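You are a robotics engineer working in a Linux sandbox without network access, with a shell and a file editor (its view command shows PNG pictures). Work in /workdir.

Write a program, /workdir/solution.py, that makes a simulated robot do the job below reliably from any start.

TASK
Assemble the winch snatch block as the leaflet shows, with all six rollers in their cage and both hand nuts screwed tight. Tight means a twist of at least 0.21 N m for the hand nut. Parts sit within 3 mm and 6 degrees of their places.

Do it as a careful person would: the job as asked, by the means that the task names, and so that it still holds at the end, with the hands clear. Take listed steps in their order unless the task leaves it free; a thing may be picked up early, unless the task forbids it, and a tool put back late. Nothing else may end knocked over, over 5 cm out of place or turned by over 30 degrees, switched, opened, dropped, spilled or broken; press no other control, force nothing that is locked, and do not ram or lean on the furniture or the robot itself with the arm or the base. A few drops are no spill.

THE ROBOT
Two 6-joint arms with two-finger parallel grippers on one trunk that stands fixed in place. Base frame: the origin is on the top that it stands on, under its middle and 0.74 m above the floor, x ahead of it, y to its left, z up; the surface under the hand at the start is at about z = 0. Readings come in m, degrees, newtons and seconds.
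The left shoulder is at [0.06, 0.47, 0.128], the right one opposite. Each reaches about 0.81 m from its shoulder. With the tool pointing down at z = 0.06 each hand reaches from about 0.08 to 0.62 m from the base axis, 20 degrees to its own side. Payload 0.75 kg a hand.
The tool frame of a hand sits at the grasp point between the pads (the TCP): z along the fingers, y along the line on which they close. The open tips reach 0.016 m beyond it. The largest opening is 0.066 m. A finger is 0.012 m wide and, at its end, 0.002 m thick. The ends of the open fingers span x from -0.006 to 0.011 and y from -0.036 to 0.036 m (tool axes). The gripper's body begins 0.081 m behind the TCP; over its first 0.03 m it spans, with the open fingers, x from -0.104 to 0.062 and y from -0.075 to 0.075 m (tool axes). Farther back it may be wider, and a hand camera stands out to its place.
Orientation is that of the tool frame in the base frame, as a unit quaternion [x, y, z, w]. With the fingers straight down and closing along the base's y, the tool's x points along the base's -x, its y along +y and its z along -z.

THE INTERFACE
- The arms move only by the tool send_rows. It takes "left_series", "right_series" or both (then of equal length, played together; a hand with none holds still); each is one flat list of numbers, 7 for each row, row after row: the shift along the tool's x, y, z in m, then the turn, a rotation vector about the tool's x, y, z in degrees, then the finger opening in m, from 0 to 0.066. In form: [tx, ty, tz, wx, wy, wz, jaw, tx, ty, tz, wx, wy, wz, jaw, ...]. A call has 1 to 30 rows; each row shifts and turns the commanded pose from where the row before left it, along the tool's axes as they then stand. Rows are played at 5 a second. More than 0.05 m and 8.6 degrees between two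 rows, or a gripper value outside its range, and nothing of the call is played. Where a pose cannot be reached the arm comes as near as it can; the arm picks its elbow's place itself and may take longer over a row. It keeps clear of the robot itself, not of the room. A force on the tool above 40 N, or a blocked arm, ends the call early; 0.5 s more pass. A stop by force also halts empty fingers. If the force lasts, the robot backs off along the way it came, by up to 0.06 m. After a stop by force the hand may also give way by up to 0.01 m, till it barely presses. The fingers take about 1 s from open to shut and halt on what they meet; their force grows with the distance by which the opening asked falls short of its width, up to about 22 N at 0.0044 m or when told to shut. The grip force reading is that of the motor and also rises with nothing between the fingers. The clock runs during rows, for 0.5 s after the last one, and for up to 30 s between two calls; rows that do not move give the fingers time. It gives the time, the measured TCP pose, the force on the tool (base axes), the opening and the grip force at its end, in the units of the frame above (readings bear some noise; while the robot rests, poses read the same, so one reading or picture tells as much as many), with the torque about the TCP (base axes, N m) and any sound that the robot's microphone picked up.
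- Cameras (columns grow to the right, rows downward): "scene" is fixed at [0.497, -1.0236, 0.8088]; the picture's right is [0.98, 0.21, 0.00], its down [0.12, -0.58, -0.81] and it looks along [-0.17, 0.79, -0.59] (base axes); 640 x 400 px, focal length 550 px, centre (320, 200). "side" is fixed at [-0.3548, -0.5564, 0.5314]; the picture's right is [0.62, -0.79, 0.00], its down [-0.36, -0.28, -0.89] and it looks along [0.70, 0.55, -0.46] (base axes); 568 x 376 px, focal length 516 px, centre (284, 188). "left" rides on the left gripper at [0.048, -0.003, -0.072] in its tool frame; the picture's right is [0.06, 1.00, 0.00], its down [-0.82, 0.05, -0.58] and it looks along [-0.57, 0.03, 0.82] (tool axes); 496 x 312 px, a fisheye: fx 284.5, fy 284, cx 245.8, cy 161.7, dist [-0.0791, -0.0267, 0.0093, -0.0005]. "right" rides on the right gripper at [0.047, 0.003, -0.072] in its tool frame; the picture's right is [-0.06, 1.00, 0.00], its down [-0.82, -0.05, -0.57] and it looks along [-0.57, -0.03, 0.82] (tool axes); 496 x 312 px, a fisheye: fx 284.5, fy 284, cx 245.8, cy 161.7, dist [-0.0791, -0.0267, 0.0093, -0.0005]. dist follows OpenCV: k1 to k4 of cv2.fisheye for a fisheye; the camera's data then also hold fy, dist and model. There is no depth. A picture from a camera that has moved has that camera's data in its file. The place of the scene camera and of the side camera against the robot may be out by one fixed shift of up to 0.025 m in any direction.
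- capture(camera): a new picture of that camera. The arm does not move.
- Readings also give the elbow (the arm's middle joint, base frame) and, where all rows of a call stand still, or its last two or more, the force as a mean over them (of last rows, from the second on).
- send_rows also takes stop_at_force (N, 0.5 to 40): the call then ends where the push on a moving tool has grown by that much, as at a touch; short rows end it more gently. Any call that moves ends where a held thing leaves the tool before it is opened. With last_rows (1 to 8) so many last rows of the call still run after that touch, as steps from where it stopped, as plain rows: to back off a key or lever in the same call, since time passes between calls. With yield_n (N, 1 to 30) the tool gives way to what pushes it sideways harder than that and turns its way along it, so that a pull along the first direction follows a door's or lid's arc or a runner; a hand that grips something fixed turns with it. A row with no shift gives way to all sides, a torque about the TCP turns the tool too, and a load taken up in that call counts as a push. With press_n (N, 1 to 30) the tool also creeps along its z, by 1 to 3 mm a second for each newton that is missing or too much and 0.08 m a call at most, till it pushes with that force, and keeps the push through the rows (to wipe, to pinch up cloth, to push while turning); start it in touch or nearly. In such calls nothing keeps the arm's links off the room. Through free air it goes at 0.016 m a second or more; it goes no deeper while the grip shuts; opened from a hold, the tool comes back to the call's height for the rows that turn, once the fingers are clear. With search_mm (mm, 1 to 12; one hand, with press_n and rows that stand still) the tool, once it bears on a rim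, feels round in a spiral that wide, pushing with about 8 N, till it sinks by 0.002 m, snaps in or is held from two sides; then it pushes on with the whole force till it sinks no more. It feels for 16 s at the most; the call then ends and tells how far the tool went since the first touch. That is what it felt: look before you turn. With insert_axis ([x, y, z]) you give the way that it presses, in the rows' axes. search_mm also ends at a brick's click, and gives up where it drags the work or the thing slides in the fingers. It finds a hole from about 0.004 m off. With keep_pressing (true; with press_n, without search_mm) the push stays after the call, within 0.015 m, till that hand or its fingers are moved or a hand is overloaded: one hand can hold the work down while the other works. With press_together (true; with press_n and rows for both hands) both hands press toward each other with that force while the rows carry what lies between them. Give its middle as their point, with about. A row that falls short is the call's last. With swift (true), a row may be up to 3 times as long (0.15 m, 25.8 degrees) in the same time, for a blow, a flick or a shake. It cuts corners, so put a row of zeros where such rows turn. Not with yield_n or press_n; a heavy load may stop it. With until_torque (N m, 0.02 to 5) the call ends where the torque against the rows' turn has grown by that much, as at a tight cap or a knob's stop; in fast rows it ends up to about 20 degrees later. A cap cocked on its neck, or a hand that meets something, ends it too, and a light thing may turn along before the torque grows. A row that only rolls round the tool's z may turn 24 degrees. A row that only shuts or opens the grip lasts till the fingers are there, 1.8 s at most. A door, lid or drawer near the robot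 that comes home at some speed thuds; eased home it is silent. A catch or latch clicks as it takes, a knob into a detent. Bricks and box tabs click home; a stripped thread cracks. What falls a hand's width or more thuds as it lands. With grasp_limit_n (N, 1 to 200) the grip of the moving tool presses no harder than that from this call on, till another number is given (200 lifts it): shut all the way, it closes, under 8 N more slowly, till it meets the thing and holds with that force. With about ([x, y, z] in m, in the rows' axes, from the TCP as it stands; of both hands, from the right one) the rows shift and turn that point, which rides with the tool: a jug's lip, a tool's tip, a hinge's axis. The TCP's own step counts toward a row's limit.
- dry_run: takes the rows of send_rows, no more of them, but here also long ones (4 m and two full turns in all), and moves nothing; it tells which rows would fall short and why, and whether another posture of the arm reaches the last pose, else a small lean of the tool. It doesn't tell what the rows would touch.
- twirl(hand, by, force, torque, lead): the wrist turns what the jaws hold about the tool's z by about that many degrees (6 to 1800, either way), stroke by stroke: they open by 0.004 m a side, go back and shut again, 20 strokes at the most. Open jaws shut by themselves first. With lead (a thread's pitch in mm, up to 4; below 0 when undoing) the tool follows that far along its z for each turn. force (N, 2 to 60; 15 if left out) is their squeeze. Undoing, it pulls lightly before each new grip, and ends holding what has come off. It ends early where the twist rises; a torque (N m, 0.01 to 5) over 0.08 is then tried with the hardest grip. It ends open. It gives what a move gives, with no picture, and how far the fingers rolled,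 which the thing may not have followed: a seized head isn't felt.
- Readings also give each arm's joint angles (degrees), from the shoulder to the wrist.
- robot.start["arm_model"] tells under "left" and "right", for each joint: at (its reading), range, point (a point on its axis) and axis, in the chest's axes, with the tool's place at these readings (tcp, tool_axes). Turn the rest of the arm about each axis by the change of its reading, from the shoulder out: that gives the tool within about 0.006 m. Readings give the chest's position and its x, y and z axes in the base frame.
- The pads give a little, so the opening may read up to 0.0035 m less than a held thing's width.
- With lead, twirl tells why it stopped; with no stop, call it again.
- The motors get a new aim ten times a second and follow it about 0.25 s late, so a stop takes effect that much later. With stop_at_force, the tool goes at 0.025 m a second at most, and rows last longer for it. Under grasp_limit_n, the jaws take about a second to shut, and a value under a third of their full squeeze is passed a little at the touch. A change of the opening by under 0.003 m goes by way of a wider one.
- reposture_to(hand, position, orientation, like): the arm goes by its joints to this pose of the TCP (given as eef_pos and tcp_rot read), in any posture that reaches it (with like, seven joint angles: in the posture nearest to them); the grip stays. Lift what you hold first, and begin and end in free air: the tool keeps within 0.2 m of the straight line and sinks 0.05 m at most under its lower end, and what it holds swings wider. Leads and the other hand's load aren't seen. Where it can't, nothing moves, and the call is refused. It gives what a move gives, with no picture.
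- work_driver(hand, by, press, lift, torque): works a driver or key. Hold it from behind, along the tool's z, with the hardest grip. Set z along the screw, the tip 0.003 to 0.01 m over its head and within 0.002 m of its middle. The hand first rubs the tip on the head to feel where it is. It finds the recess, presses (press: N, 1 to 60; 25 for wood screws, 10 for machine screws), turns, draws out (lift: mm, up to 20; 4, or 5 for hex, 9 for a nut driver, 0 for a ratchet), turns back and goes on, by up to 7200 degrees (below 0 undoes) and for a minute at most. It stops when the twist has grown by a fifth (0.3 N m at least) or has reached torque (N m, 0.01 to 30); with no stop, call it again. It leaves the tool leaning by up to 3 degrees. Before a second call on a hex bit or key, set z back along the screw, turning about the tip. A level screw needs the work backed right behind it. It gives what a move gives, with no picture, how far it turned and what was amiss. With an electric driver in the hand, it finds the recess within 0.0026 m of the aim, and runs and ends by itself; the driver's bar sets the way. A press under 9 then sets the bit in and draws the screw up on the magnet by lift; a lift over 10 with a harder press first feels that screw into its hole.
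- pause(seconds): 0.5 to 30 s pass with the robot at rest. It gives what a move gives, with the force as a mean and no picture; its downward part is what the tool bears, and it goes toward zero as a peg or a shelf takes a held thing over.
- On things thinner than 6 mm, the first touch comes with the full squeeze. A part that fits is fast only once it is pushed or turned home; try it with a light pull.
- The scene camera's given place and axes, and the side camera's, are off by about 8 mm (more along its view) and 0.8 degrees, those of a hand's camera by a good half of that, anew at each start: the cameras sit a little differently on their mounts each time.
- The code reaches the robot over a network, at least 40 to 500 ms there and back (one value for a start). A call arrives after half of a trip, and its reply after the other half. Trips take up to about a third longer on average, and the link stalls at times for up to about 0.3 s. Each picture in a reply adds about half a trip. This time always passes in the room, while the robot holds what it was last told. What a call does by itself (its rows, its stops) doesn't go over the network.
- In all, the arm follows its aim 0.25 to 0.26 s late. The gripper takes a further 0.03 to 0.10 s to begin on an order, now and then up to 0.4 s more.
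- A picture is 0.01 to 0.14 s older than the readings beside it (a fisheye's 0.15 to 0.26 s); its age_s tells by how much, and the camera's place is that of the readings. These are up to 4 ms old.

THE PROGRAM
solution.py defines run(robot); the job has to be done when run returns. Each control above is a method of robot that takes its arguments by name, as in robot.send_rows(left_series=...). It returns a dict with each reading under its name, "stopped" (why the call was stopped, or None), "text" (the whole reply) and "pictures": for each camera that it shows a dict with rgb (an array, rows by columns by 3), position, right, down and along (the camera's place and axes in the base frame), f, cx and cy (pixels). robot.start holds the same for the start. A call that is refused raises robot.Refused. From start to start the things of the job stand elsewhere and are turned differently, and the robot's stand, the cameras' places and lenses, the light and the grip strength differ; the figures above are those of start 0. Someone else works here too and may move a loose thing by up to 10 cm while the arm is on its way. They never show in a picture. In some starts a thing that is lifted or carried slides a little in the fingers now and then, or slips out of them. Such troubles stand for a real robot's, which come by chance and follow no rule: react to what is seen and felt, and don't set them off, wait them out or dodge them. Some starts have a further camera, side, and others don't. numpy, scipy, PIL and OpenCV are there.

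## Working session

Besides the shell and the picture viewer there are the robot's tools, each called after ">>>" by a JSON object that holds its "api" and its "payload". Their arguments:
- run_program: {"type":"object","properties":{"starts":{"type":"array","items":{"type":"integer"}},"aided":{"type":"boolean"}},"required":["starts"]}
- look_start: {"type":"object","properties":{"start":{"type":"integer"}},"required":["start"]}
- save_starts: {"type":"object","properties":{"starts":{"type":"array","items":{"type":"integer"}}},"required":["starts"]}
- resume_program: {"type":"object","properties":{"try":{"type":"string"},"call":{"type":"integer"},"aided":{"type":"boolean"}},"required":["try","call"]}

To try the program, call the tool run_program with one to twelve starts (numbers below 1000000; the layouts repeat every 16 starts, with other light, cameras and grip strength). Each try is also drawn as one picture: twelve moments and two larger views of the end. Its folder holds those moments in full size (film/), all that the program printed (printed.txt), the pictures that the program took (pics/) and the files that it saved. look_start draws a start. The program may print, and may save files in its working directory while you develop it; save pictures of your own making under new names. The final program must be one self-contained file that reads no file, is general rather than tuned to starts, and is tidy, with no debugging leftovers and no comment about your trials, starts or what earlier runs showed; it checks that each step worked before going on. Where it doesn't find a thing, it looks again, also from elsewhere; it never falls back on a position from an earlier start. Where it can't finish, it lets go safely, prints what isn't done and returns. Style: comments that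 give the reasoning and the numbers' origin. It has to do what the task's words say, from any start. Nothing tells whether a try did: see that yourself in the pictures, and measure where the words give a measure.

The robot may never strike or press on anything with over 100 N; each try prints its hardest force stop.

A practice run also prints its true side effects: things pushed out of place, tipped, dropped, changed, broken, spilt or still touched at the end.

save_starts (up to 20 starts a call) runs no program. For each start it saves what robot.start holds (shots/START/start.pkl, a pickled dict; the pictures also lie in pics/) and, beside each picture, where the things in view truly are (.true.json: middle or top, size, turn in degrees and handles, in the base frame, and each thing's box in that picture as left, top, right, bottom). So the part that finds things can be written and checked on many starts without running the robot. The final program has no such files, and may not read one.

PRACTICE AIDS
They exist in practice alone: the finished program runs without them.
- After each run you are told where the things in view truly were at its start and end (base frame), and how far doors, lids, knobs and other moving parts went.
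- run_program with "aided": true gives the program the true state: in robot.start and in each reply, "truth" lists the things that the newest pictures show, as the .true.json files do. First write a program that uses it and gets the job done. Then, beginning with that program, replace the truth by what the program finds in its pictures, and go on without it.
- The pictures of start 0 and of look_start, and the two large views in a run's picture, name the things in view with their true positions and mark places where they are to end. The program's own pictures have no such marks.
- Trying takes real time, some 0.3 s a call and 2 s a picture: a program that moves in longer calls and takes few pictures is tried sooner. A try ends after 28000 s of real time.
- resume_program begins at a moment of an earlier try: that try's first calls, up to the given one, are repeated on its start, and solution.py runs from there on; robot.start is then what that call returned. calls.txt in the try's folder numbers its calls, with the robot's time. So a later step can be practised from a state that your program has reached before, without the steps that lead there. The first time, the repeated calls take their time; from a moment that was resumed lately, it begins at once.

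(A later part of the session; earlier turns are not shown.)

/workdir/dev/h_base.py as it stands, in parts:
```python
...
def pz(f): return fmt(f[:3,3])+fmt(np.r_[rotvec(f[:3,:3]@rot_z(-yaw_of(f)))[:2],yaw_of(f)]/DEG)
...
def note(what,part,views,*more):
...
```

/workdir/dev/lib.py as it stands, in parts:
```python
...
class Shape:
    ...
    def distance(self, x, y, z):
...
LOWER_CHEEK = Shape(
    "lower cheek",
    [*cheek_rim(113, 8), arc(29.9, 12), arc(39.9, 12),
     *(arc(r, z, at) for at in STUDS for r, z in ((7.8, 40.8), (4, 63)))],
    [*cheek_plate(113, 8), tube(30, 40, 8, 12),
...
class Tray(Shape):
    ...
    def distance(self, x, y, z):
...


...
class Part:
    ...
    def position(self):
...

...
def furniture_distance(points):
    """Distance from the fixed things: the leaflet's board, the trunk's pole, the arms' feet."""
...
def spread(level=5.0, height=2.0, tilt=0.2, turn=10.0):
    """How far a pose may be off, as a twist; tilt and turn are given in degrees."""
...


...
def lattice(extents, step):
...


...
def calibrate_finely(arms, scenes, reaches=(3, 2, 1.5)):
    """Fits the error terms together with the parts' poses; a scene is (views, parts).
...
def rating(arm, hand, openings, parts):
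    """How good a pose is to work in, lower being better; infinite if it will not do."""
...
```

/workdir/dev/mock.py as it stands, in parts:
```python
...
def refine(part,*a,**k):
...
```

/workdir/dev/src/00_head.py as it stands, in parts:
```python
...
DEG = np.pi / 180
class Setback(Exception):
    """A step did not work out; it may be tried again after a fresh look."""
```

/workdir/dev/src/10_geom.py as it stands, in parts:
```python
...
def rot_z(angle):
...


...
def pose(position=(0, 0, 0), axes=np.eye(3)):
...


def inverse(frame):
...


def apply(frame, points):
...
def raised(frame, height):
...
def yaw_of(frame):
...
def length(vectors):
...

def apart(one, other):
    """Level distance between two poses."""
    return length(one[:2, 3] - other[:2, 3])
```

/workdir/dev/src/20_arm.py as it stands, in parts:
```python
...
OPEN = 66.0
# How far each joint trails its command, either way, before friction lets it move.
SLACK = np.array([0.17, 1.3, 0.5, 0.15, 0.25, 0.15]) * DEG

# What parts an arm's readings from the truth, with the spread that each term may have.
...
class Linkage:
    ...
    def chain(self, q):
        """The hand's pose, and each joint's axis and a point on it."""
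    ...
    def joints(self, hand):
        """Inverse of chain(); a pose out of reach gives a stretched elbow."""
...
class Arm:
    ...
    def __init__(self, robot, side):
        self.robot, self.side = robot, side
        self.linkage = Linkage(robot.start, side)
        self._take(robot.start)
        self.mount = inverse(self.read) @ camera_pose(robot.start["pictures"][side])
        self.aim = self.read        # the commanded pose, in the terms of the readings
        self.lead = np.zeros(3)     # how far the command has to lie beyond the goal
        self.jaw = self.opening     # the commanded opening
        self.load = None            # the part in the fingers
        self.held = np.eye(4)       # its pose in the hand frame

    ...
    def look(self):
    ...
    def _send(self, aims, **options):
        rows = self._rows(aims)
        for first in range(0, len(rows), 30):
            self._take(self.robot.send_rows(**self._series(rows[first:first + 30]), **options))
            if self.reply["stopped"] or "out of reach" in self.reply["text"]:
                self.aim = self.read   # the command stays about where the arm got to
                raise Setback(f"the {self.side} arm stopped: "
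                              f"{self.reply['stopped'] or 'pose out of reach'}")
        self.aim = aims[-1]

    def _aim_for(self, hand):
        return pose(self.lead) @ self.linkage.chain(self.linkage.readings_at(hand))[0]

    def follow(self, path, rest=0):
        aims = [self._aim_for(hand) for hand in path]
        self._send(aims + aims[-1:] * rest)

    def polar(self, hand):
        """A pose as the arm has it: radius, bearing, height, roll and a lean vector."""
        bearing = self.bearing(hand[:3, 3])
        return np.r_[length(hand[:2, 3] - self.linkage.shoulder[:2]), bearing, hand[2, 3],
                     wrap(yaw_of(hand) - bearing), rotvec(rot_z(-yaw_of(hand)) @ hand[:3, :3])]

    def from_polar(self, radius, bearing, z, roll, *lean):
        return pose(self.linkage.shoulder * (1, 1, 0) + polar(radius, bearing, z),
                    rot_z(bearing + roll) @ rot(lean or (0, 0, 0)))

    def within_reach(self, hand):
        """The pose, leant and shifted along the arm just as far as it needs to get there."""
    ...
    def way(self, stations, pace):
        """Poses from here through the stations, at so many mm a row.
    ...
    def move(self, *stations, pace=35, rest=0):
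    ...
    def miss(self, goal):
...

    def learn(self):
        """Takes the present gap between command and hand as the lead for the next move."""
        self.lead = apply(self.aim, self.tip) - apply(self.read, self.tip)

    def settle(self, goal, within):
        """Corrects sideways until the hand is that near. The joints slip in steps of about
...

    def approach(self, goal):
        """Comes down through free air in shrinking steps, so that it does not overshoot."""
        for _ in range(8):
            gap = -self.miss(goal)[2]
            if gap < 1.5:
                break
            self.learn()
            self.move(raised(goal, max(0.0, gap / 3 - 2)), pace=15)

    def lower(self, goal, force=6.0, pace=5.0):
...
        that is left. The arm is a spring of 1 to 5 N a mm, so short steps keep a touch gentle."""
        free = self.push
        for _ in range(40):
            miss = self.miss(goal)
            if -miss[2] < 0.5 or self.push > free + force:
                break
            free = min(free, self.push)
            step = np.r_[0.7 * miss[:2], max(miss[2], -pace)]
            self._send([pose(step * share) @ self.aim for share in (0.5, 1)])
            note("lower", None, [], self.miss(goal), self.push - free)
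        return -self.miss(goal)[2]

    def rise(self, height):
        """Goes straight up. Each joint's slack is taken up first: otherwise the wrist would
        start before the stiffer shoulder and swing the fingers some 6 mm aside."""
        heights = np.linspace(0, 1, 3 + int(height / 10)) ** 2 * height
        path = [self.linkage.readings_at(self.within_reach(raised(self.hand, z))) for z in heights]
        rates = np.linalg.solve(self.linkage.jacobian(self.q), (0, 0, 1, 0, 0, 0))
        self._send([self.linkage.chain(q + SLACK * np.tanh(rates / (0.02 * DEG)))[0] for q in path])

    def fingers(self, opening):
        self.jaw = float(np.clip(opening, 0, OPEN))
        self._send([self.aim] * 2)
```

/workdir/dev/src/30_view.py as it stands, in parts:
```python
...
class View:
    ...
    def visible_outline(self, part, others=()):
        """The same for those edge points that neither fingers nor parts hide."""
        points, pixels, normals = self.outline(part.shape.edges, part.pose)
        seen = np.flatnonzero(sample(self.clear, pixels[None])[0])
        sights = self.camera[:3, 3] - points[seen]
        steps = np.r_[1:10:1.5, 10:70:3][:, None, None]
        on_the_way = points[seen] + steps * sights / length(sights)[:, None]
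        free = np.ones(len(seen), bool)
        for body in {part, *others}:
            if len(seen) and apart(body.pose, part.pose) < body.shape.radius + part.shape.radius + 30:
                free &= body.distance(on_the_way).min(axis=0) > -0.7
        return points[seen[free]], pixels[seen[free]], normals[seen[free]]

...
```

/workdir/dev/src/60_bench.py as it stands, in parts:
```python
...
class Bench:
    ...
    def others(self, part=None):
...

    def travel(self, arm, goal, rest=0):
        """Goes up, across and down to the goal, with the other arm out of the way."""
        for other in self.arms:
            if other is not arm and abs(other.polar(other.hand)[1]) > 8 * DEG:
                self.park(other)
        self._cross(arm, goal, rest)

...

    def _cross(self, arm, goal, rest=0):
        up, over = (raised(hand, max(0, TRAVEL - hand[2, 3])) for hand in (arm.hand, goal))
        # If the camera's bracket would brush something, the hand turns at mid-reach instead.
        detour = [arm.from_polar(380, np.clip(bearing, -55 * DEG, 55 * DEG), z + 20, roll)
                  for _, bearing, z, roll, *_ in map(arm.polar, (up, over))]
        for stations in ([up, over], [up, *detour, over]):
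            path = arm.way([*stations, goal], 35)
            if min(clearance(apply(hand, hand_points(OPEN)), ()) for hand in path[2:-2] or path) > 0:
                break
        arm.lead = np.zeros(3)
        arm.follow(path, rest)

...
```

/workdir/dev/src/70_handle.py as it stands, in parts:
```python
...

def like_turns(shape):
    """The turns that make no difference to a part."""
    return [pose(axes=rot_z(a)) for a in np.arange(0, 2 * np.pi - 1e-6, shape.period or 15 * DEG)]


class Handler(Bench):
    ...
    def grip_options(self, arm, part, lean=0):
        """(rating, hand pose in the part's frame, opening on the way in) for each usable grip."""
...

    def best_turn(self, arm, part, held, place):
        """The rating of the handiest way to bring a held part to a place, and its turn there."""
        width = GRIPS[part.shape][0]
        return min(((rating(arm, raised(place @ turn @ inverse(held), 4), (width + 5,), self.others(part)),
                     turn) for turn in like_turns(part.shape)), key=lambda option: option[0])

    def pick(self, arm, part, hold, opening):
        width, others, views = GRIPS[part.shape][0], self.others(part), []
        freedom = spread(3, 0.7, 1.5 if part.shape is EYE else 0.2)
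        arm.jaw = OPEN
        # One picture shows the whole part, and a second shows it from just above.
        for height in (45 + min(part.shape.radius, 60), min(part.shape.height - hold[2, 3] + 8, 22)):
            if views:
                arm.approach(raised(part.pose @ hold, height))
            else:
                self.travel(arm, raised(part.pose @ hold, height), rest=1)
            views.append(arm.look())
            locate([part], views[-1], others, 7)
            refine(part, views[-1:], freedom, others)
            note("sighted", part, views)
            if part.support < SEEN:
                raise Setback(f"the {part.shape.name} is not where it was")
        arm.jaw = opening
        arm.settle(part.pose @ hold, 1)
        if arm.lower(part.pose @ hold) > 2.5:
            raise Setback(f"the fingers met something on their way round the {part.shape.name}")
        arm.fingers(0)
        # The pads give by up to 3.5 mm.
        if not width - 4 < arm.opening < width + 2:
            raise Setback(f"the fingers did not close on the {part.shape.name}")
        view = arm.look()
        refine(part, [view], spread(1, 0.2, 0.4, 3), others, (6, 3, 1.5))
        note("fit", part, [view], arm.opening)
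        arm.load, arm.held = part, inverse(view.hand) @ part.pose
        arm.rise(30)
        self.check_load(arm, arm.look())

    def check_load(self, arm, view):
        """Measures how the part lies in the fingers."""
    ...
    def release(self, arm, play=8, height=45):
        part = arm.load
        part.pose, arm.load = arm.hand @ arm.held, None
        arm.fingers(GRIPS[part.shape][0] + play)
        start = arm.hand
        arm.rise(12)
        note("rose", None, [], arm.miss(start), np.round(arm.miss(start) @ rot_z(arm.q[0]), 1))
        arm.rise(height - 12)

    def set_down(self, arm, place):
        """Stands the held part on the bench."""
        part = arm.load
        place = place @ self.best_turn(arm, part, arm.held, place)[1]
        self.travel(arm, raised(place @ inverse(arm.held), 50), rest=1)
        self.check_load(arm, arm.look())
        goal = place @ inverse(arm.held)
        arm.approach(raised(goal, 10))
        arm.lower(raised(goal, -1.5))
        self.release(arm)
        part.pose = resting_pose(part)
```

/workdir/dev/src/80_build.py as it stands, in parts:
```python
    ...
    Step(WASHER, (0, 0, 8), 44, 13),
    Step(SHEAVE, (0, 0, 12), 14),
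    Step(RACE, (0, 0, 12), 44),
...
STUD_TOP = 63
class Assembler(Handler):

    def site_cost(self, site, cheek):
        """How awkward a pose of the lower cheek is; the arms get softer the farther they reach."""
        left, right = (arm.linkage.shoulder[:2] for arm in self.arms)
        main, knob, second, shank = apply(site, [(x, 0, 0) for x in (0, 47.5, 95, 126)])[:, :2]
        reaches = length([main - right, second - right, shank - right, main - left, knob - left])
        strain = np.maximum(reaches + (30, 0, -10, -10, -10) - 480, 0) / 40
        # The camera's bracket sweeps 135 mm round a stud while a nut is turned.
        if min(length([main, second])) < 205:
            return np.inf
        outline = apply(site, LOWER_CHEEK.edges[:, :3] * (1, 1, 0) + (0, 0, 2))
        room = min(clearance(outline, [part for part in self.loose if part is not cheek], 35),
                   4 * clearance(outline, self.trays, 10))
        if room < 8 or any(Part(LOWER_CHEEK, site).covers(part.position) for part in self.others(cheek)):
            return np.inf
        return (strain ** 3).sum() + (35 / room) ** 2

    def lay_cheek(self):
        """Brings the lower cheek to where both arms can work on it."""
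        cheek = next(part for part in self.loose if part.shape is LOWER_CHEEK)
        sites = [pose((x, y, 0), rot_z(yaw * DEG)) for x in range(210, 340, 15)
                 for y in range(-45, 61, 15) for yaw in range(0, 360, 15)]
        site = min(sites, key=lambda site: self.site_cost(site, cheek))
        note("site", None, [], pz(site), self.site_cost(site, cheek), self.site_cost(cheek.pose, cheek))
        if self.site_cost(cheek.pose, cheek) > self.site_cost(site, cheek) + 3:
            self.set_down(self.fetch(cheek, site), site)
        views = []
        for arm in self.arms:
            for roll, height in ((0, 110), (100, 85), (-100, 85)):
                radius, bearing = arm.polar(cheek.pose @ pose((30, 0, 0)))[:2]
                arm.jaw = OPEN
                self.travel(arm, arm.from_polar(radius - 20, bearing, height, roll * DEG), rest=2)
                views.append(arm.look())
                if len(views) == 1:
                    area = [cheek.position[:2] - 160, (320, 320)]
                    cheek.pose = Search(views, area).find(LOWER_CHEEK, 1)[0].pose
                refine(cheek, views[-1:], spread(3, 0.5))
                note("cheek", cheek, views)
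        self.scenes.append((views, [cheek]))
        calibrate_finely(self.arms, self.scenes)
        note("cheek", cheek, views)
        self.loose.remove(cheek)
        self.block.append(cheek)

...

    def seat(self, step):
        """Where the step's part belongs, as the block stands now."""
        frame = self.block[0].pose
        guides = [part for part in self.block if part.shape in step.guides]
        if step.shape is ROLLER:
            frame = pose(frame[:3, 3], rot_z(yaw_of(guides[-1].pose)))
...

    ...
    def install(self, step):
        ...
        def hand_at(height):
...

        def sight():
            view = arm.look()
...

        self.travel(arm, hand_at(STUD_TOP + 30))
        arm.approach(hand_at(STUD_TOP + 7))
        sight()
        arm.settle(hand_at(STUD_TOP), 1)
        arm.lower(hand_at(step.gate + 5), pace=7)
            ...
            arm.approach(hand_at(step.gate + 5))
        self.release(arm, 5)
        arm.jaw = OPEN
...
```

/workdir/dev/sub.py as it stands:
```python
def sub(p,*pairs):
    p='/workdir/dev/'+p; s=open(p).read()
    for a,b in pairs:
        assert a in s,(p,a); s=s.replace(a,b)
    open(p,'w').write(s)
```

```bash
cd /workdir; ./py - <<'E'
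from sub import sub
p='/workdir/dev/src/20_arm.py'; s=open(p).read()
a=s.index('    def _aim_for'); b=s.index('    def polar(self')
s=s[:a]+'''    def follow(self, path, rest=0):
        """Leads the hand through these poses, a row each.

        A joint trails its command by what its load takes, which the present readings show,
        plus its slack in the sense of its motion. Where it reverses, the command jumps across
        the slack; otherwise the wrist would start early and swing the fingers 6 mm aside.
        """
        sag = self.linkage.joints(self.aim) - self.q - SLACK * self.sense
        aims, goals = [], [self.q, *map(self.linkage.readings_at, path)]
        for old, new in zip(goals, goals[1:]):
            self.sense = np.clip(self.sense + (new - old) / REVERSAL, -1, 1)
            aims.append(self.linkage.chain(new + sag + SLACK * self.sense)[0])
        self._send(aims + aims[-1:] * rest)

'''+s[b:]
a=s.index('    def learn(self'); b=s.index('    def fingers(self')
s=s[:a]+'''    def approach(self, goal):
        """Comes down through free air in shrinking steps, so that it does not overshoot."""
        for _ in range(8):
            gap = -self.miss(goal)[2]
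            if gap < 1.5:
                break
            self.move(raised(goal, max(0.0, gap / 3 - 2)), pace=12)

    def lower(self, goal, pace=5.0, force=5.0):
        """Sinks to the goal, or until something holds it up with that force; gives the height
        that is left. The arm is a spring of 1 to 5 N a mm, so short steps keep a touch gentle.
        It also keeps its line best like this, with every joint sliding steadily one way."""
        free, stalls = self.push + 10 * (1 - self.sense[1]), 0
        while (gap := -self.miss(goal)[2]) > 0.6 and self.push < free + force and stalls < 4:
            step = min(gap, pace)
            self.follow([raised(goal, gap - step * share) for share in (0.5, 1)])
            if gap + self.miss(goal)[2] > step / 2:
                free, stalls = min(free, self.push), 0
            else:
                stalls += 1
            note("lower", None, [], self.miss(goal) @ rot_z(self.q[0]), self.push)
        return gap

    def rise(self, height):
        """Goes straight up; the first short step shows how much a new load weighs."""
        start = self.hand
        for z in {min(6, height): 0, min(14, height): 0, height: 0}:
            self.move(raised(start, z), pace=12)

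'''+s[b:]
open(p,'w').write(s)
sub('src/20_arm.py',("SLACK = np.array([0.17, 1.3, 0.5, 0.15, 0.25, 0.15]) * DEG\n","""SLACK = np.array([0.17, 1.05, 0.42, 0.15, 0.25, 0.15]) * DEG
# A joint counts as reversed in full once it has to go back by twice this; about 0.4 mm.
REVERSAL = np.array([0.05, 0.05, 0.06, 0.15, 0.1, 0.3]) * DEG
"""),
("        self.lead = np.zeros(3)     # how far the command has to lie beyond the goal\n        self.jaw = self.opening     # the commanded opening","        self.sense = np.zeros(6)    # the way each joint was last driven, -1 to 1\n        self.jaw = OPEN             # the commanded opening"),
("self.aim = self.read   # the command stays about where the arm got to","# The command stays about where the arm got to.\n                self.aim, self.sense = self.read, np.zeros(6)"))
sub('src/60_bench.py',("        arm.lead = np.zeros(3)\n",""),("goal, rest=0):\n        \"\"\"Goes up","goal):\n        \"\"\"Goes up"),("self._cross(arm, goal, rest)","self._cross(arm, goal)"),("def _cross(self, arm, goal, rest=0)","def _cross(self, arm, goal)"),("arm.follow(path, rest)","arm.follow(path, rest=2)"),(", rest=2)\n                views",")\n                views"),("[*stations, goal], 35)","[*stations, goal], 25 if arm.load else 35)"))
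sub('src/30_view.py',("np.r_[1:10:1.5, 10:70:3][:, None, None]","np.r_[1:10:1.5, 10:90:3][:, None, None]"),("body.distance(on_the_way).min(axis=0) > -0.7","(body.distance(on_the_way) > np.where(steps[..., 0] < 9, -0.7, 0)).all(axis=0)"))
sub('src/70_handle.py',(", rest=1)",")"),("        arm.settle(part.pose @ hold, 1)\n","        arm.fingers(opening)\n"),("        arm.jaw = opening\n",""),
("""        view = arm.look()
        refine(part, [view], spread(1, 0.2, 0.4, 3), others, (6, 3, 1.5))
        note("fit", part, [view], arm.opening)
        arm.load, arm.held = part, inverse(view.hand) @ part.pose
""","""        arm.load, arm.held = part, inverse(arm.hand) @ part.pose
        # The fingers have centred the part between them.
        arm.held = pose((0, -apply(arm.held, hold[:3, 3])[1], 0)) @ arm.held
        note("closed", None, [], pz(arm.held), arm.opening)
"""),
("""        start = arm.hand
        arm.rise(12)
        note("rose", None, [], arm.miss(start), np.round(arm.miss(start) @ rot_z(arm.q[0]), 1))
        arm.rise(height - 12)
""","        arm.rise(height)\n"),
("def best_turn(self, arm, part, held, place):","def best_turn(self, arm, part, held, place, period):"),("like_turns(part.shape)","turns(period)"),
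('''def like_turns(shape):
    """The turns that make no difference to a part."""
    return [pose(axes=rot_z(a)) for a in np.arange(0, 2 * np.pi - 1e-6, shape.period or 15 * DEG)]''','''def turns(period):
    """A full circle of turns in steps of this period; with none, in steps of 15 degrees."""
    return [pose(axes=rot_z(a)) for a in np.arange(0, 2 * np.pi - 1e-6, period or 15 * DEG)]'''))
p='/workdir/dev/src/70_handle.py'; s=open(p).read()
s=s[:s.index('    def set_down')]+'''    def free_spots(self, part, arms):
        """Places on the bare bench with room for a part, those first that the arms reach best."""
        middle = part.shape.tubes[:, :2].mean(axis=0)
        size = (length(part.shape.tubes[:, :2] - middle) + part.shape.tubes[:, 3]).max()
        spots = lattice((200, 440, 0), 10) + (300, 0, 2)
        room = np.min([furniture_distance(spots) - 50,
                       *(other.distance(spots + (0, 0, other.position[2])) for other in self.others(part))], axis=0) - size
        strain = sum(((length(spots - arm.linkage.shoulder * (1, 1, 0)) - 400) / 80) ** 4 for arm in arms)
        order = np.argsort(strain + 200 / np.clip(room, 1, 50))
        return [(pose(spot * (1, 1, 0)), pose((*-middle, 0))) for spot in spots[order][room[order] > 8]]

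    def set_down(self, arm, arms):
        """Stands the held part on the bench where these arms can get at it."""
        part = arm.load
        for spot, origin in self.free_spots(part, {arm, *arms})[:60]:
            cost, turn = self.best_turn(arm, part, arm.held @ inverse(origin), spot, 0)
            if cost < np.inf:
                break
        else:
            raise Setback(f"there is no room to set the {part.shape.name} down")
        place = spot @ turn @ origin
        self.travel(arm, raised(place @ inverse(arm.held), 50))
        self.check_load(arm, arm.look())
        goal = place @ inverse(arm.held)
        goal = raised(goal, max(0, -goal[2, 3]))
        arm.approach(raised(goal, 6))
        arm.lower(raised(goal, -0.5), pace=3.5)
        self.release(arm)
        part.pose = pose((*part.position[:2], 0), rot_z(yaw_of(part.pose)))

    def fetch(self, part, place):
        """Picks the part up, with an upright hand that can bring it to the place.

        If no hand can do both, the part is first stood where one can.
        """
        def placing(arm, hold):
            return self.best_turn(arm, part, inverse(hold), place, part.shape.period)[0]

        for _ in range(3):
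            grips = {arm: sorted(self.grip_options(arm, part), key=first)[:4] for arm in self.arms}
            cost, *choice = min(((cost + placing(arm, hold), arm, hold, opening) for arm in self.arms
                                 for cost, hold, opening in grips[arm]), key=first, default=[np.inf])
            if cost < np.inf:
                note("fetch", part, [], choice[0].side, cost)
                self.pick(part, *choice)
                return choice[0]
            options = [(cost, arm, hold, opening) for arm in self.arms for lean in (0, 12, 24)
                       for cost, hold, opening in self.grip_options(arm, part, lean)]
            if not options:
                break
            cost, arm, *choice = min(options, key=first)
            note("ferry", part, [], arm.side, cost)
            self.pick(part, arm, *choice)
            self.set_down(arm, [min(self.arms, key=lambda arm: arm.polar(place)[0])])
        raise Setback(f"there is no way to grip the {part.shape.name}")
'''
s=s.replace("def pick(self, arm, part, hold","def pick(self, part, arm, hold").replace("key=lambda option: option[0]","key=first")
open(p,'w').write(s)
sub('src/10_geom.py',("def apart(","def first(option):\n    return option[0]\n\n\ndef apart("))
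sub('src/20_arm.py',("for first in range(0, len(rows), 30)","for i in range(0, len(rows), 30)"),("rows[first:first + 30]","rows[i:i + 30]"))
p='/workdir/dev/src/80_build.py'; s=open(p).read()
a=s.index('    def site_cost'); b=s.index('    def seat(')
s=s[:a]+'''    def study_cheek(self):
        """Looks at the lower cheek from close by, so that the calibration is best there."""
        cheek, views = next(part for part in self.loose if part.shape is LOWER_CHEEK), []
        arm = min(self.arms, key=lambda arm: arm.polar(cheek.pose)[0])
        radius, bearing = arm.polar(cheek.pose @ pose((30, 0, 0)))[:2]
        for roll, height in ((-120, 85), (-40, 110), (40, 85), (120, 110)):
            hand = arm.from_polar(radius, bearing, height, roll * DEG)
            if rating(arm, hand, (OPEN,), ()) < np.inf:
                self.travel(arm, hand)
                views.append(arm.look())
                refine(cheek, views[-1:], spread(3, 0.5))
                note("cheek", cheek, views)
        self.scenes.append((views, [cheek]))
        calibrate_finely(self.arms, self.scenes)
        note("cheek", cheek, views)
        self.loose.remove(cheek)
        self.block.append(cheek)

'''+s[b:]
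a=s.index('        arm.settle(hand_at(STUD_TOP), 1)'); b=s.index('        self.release(arm, 5)')
s=s[:a]+'''        arm.lower(hand_at(step.gate + 10), pace=6)
        for attempt in range(8):
            sight()
            aside = pose(polar(0.6 * (attempt > 1), attempt * 2.4))
            short = arm.lower(aside @ hand_at(step.gate - 5), pace=2.5)
            if short < 2:
                short = arm.lower(hand_at(step.seat[2] + drop))
            note("SHORT", None, [], part.shape.name, attempt, (arm.hand @ arm.held)[2, 3] - self.block[0].position[2])
            self.check_load(arm, arm.look())
            if -arm.miss(hand_at(step.seat[2] + drop))[2] < 2.5:
                break
            arm.rise(10)
'''+s[b:]
s=s.replace(", 44, ",", 41, ").replace(", 44)",", 41)").replace("(0, 0, 12), 14)","(0, 0, 12), 17)").replace("(0, 0, 38), 41)","(0, 0, 38), 43)").replace("STUD_TOP + 7","STUD_TOP + 9")
open(p,'w').write(s)
sub('h_asm.py',("lay_cheek","study_cheek"))
E
dev/build.sh h_base.py h_asm.py;  ./py dev/mock.py 009_start0; grep -E "SHORT|fetch|ferry" /tmp/mock/log.txt | cut -c1-150 | head -12; tail -5 /tmp/mock/log.txt
```

```text
HARNESS CAUGHT TypeError: Handler.best_turn() missing 1 required positional argument: 'period'
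c9 ferry washer s0.70 [333.0 -211.0 12.0][0.0 0.0 -90.0] right 1.91
c35 fetch washer s0.70 [169.9 -30.0 0.0][0.0 0.0 -60.0] left 3.17
    ~~~~~~~~~^^^^^^
  File "/workdir/solution.py", line 1322, in install
    turn = self.best_turn(arm, part, arm.held, raised(self.seat(step), drop))[1]
           ~~~~~~~~~~~~~~^^^^^^^^^^^^^^^^^^^^^^^^^^^^^^^^^^^^^^^^^^^^^^^^^^^^
TypeError: Handler.best_turn() missing 1 required positional argument: 'period'
```

```bash
cd /workdir && wc -l dev/src/*.py dev/*.py
```

```text
    22 dev/src/00_head.py
    70 dev/src/10_geom.py
   193 dev/src/15_shapes.py
   257 dev/src/20_arm.py
   119 dev/src/30_view.py
   215 dev/src/40_fit.py
    73 dev/src/45_search.py
    56 dev/src/50_plan.py
    87 dev/src/60_bench.py
   137 dev/src/70_handle.py
   109 dev/src/80_build.py
     8 dev/an_ctl.py
   220 dev/arm_jointff.py
   110 dev/ba0.py
    59 dev/base0.py
    75 dev/fing0.py
     8 dev/h_asm.py
    53 dev/h_base.py
    36 dev/h_ctl.py
    24 dev/h_pick.py
    25 dev/h_survey.py
    42 dev/kin0.py
  1358 dev/lib.py
    38 dev/mock.py
    76 dev/off.py
    11 dev/pics.py
     6 dev/showlog.py
     5 dev/sub.py
    12 dev/tr.py
    26 dev/vis0.py
  3530 total
```

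```bash
cd /workdir && cat dev/src/00_head.py dev/src/10_geom.py dev/src/15_shapes.py
```

```text
"""Assembles the winch snatch block in the order of its leaflet.

Lengths are in mm and angles in radians; metres and degrees appear only at the robot's
interface. A pose is a 4 x 4 matrix in the base frame. The "hand" frame has its origin
between the fingertips, z up along the fingers, y along their closing line and x towards
the side that the hand's camera looks at, so an upright hand is a plain turn about z.
"""
import copy
import functools
import itertools
import time
from typing import NamedTuple

import cv2
import numpy as np
from scipy.spatial.transform import Rotation

DEG = np.pi / 180


class Setback(Exception):
    """A step did not work out; it may be tried again after a fresh look."""
# ------------------------------------------------------------------------------ poses

def rot_z(angle):
    c, s = np.cos(angle), np.sin(angle)
    return np.array([[c, -s, 0], [s, c, 0], [0, 0, 1]])


def rot_y(angle):
    c, s = np.cos(angle), np.sin(angle)
    return np.array([[c, 0, s], [0, 1, 0], [-s, 0, c]])


def rot(vector):
    return cv2.Rodrigues(np.array(vector, float))[0]


def rotvec(matrix):
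    return Rotation.from_matrix(matrix).as_rotvec()


def pose(position=(0, 0, 0), axes=np.eye(3)):
    result = np.eye(4)
    result[:3, :3], result[:3, 3] = axes, position
    return result


def inverse(frame):
    return pose(-frame[:3, :3].T @ frame[:3, 3], frame[:3, :3].T)


def apply(frame, points):
    return np.asarray(points) @ frame[:3, :3].T + frame[:3, 3]


def raised(frame, height):
    return pose((0, 0, height)) @ frame


def nudged(frame, twist):
    """The pose shifted by twist[:3] and turned about its own origin by twist[3:]."""
    return pose(frame[:3, 3] + twist[:3], rot(twist[3:]) @ frame[:3, :3])


def twist_between(old, new):
    return np.r_[new[:3, 3] - old[:3, 3], rotvec(new[:3, :3] @ old[:3, :3].T)]


def yaw_of(frame):
    return np.arctan2(frame[1, 0] - frame[0, 1], frame[0, 0] + frame[1, 1])


def tilt_of(frame):
    return np.arccos(np.clip(frame[2, 2], -1, 1))


def wrap(angle, period=2 * np.pi):
    return (angle + period / 2) % period - period / 2


def length(vectors):
    return np.linalg.norm(vectors, axis=-1)


def first(option):
    return option[0]


def apart(one, other):
    """Level distance between two poses."""
    return length(one[:2, 3] - other[:2, 3])
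# ------------------------------------------------------------------------------ shapes
# All dimensions were triangulated from hand-camera pictures. Polished sides mirror the
# bench, so mostly the rims of top faces serve as edges. An edge point is a row of
# (position, tangent, reach): the outline of a rounded body lies "reach" off its centre line.

def arc(radius, z, centre=(0, 0), span=(0, 2 * np.pi), reach=0):
    count = max(3, int((span[1] - span[0]) * (1.6 + radius / 6)))
    a = span[0] + (np.arange(count) + 0.5) / count * (span[1] - span[0])
    return np.c_[centre[0] + radius * np.cos(a), centre[1] + radius * np.sin(a),
                 np.full(count, z), -np.sin(a), np.cos(a), np.zeros(count), np.full(count, reach)]


def straight(start, end, count, reach=0):
    start, way = np.array(start, float), np.subtract(end, start)
    steps = (np.arange(count)[:, None] + 0.5) / count
    return np.c_[start + steps * way, np.tile([*way / length(way), reach], (count, 1))]


def polar(radius, angle, z=0):
    return np.array([radius * np.cos(angle), radius * np.sin(angle), z])


def turned(edges, angle):
    return np.c_[edges[:, :3] @ rot_z(angle).T, edges[:, 3:6] @ rot_z(angle).T, edges[:, 6]]


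def seen_from_above(edges):
    normals = edges[:, [4, 3]] * (1, -1)
    return edges[:, :2] + edges[:, 6:] * normals, normals


def tube(inner, outer, bottom, top, centre=(0, 0)):
    """An upright hollow cylinder; bodies are unions of these."""
    return [centre[0], centre[1], inner or -np.inf, outer, bottom, top]


def cheek_rim(span, z):
    """A cheek is the hull of a disc of 61 mm radius and one of 26 mm, "span" apart."""
    a = np.arccos((61 - 26) / span)
    return [arc(61, z, span=(a, 2 * np.pi - a)), arc(26, z, (span, 0), (-a, a)),
            *(straight(polar(61, s, z), polar(26, s, z) + (span, 0, 0), 20) for s in (a, -a))]


def cheek_plate(span, top):
    return [tube(0, 61 - 35 * t, 0, top, (span * t, 0)) for t in (0, 0.4, 0.75, 1)]


def prong_top(angle):
    span = (angle - 12 * DEG, angle + 12 * DEG)
    return [arc(16.8, 20, span=span), arc(27.85, 20, span=span),
            *(straight(polar(17, a, 20), polar(27.5, a, 20), 4) for a in span)]


def lobed_rim():
    """A nut has eight lobes of 1 mm on a radius of 14.9 mm."""
    corners = [polar(14.9 + np.cos(8 * a), a, 18) for a in np.linspace(0, 2 * np.pi, 49) + np.pi / 48]
    return [straight(start, end, 1) for start, end in zip(corners, corners[1:])]


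class Shape:
    """A kind of part. Its origin is on its main axis, at its underside."""

    def __init__(self, name, edges, tubes, period=0, levels=(0, 4), top_view=None):
        self.name, self.edges, self.tubes = name, np.vstack(edges), np.array(tubes, float)
        self.period = period * DEG   # the turn after which it looks the same; 0 if round
        self.levels = levels         # heights it may rest at: bench 0, tray 4, riser 12
        self.height = self.tubes[:, 5].max()
        self.radius = (length(self.tubes[:, :2]) + self.tubes[:, 3]).max()
        # A search begins with the circles about the main axis, which no turn changes;
        # a shape that has none is tried at every 15 degrees.
        self.top_view = self.edges if top_view is None else np.vstack(top_view)
        spots, normals = seen_from_above(self.top_view)
        about_axis = abs((spots * normals[:, ::-1] * (1, -1)).sum(axis=1)) < 1e-6
        rings, points = np.unique(np.c_[length(spots), self.top_view[:, 2]][about_axis].round(2),
                                  axis=0, return_counts=True)
        circles = [turned(arc(*ring), a) for ring in rings[points > 6] for a in (0, 1, 2)]
        self.patterns = ([np.vstack(circles)] if circles else
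                         [turned(self.top_view, a) for a in np.arange(0, self.period, 15 * DEG)])

    def distance(self, x, y, z):
        result = np.inf
        for cx, cy, inner, outer, bottom, top in self.tubes.tolist():
            r = np.hypot(x - cx, y - cy)
            result = np.minimum(result, np.maximum(np.maximum(r - outer, inner - r),
                                                   np.maximum(z - top, bottom - z)))
        return result


STUDS = MAIN_STUD, STUD_2 = (0, 0), (95, 0)
KNOB = (47.5, 0)
PRONGS = np.arange(6) * 60 * DEG + 30 * DEG
LOWER_CHEEK = Shape(
    "lower cheek",
    [*cheek_rim(113, 8), arc(29.9, 12), arc(39.9, 12),
     *(arc(r, z, at) for at in STUDS for r, z in ((7.8, 40.8), (4, 63)))],
    [*cheek_plate(113, 8), tube(30, 40, 8, 12),
     *(tube(0, r, 8, top, at) for at in STUDS for r, top in ((7.8, 41), (5, 63))),
     *(tube(0, 2, 8, 21, (129, y)) for y in (-12.3, 12.3))], 360, (0,))
UPPER_CHEEK = Shape(
    "upper cheek", [*cheek_rim(95, 5.6), arc(8, 5.6), arc(8, 5.6, STUD_2), arc(8.4, 24, KNOB)],
    [*cheek_plate(95, 5.6), tube(0, 9, 5, 24, KNOB)], 360, (0, 4, 12))
WASHER = Shape("washer", [arc(28, 4), arc(8.2, 4)], [tube(8.2, 28, 0, 4)], 0, (0, 4, 12))
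SHEAVE = Shape("sheave", [arc(54.5, 21), arc(29, 21)], [tube(29, 55, 0, 21)])
RACE = Shape("inner race", [arc(15.6, 22), arc(8.7, 22)], [tube(8.3, 16, 0, 22)])
CAGE = Shape(
    "cage", [arc(28.15, 2), arc(16.25, 2), *(e for a in PRONGS for e in prong_top(a))],
    [tube(16.3, 28.2, 0, 2), *(tube(0, 0.22 * r, 2, 20, polar(r, a))
                               for a in PRONGS for r in (20, 23.5))], 60)
ROLLER = Shape("roller", [arc(5.1, 19)], [tube(0, 6, 0, 19)])
BUSH = Shape("bush", [arc(12.2, 30), arc(8.5, 30), arc(12.2, 0)], [tube(8.3, 12.2, 0, 30)])
EYE = Shape(
    "eye",
    [arc(22, 16), arc(13, 16), arc(21, 8, (66, 0), reach=-7),
     arc(21, 8, (66, 0), (-2.7, 2.7), 7),
     *(straight((23, 6 * side, 13), (38, 6 * side, 13), 4, -2 * side) for side in (-1, 1))],
    [tube(13, 22, 0, 16), tube(14, 28, 4, 12, (66, 0)),
     *(tube(0, 7.5, 1, 15, (x, 0)) for x in (25, 32, 39))], 360)
NUT = Shape("hand nut", [*lobed_rim(), arc(4.75, 18)], [tube(5, 16, 0, 18)], 45)


class Tray(Shape):
    """A tray of 280 by 240 mm, with a floor 4 mm thick and a rim 11 mm high."""

    def __init__(self):
        corners = [(138, 118, 11), (-138, 118, 11), (-138, -118, 11), (138, -118, 11)]
        super().__init__("tray", [straight(corners[i - 1], corners[i], 40) for i in range(4)],
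                         [tube(0, 184, 0, 11)], 180, (0,))

    def distance(self, x, y, z):
        outside = np.maximum(abs(x) - 140, abs(y) - 120)
        return np.maximum(outside, np.minimum(z - 4, np.maximum(z - 11, -7 - outside)))


TRAY = Tray()


class Part:
    def __init__(self, shape, frame):
        self.shape, self.pose, self.levels = shape, frame, shape.levels
        self.support = 0.0    # the share of its visible edges that the last fit found
        self.evidence = 0.0   # the same, marked down where few pictures showed it

    @property
    def position(self):
        return self.pose[:3, 3]

    def covers(self, position, margin=0.0):
        """Whether a place lies within the part's outline, seen from above."""
        centres = apply(self.pose, self.shape.tubes[:, [0, 1, 4]])[:, :2]
        return (length(centres - position[:2]) < self.shape.tubes[:, 3] + margin).any()

    def distance(self, points):
        """About how far these points lie outside the body; below zero inside."""
        local = apply(inverse(self.pose), points).astype(np.float32)
        return self.shape.distance(local[..., 0], local[..., 1], local[..., 2])


# Cross-sections of a finger: height, from x, to x, and inner and outer side beyond the jaw.
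FINGER = np.array([(2, -5, 5, 0, 1.8), (36, -13, 17.3, 3.3, 16.4), (51, -18, 22.6, 4.8, 26),
                   (64, -25, 27, 6, 30), (82, -25, 40, 8, 40)])


def finger_corners(opening, side):
    return np.array([[(x, side * (opening / 2 + y), z) for x in (x0, x1) for y in (y0, y1)]
                     for z, x0, x1, y0, y1 in FINGER])


def finger_edges(opening):
    """The fingers' outline as their own camera sees it."""
    lines = [((-3.3, -0.09, 2.17), (3.3, -0.09, 2.08), 8),
             ((5.55, 0.07, 3.68), (22.6, 4.81, 51.0), 29),
             ((-5.41, 2.7, 4.45), (-11.75, 16.4, 36.0), 28)]
    return np.vstack([straight(*(np.add(line[:2], (0, opening / 2, 0)) * (1, side, 1)), line[2])
                      for line in lines for side in (-1, 1)])


# The part of the bench that the arms can reach: its corner and its size.
BENCH = np.array([(10, -500), (704, 1024)])


def furniture_distance(points):
    """Distance from the fixed things: the leaflet's board, the trunk's pole, the arms' feet."""
    x, y, z = np.moveaxis(points, -1, 0)
    board = np.maximum((528 - x) * np.sin(62 * DEG) + z * np.cos(62 * DEG), abs(y - 82) - 213)
    off_foot = np.hypot(x - 60, abs(y) - 470)
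    feet = np.minimum(np.maximum(off_foot - 110, z - 20), np.maximum(off_foot - 75, z - 180))
    return np.minimum(np.minimum(board, np.hypot(x, y) - 55) - 8, feet)


def open_bench(area, scale=1):
    """A map of the places in an area (corner, size) that no furniture stands on."""
    x, y = np.meshgrid(*(corner + np.arange(0, size, scale) for corner, size in np.transpose(area)))
    return furniture_distance(np.dstack([x, y, 0 * x])) > -8
```

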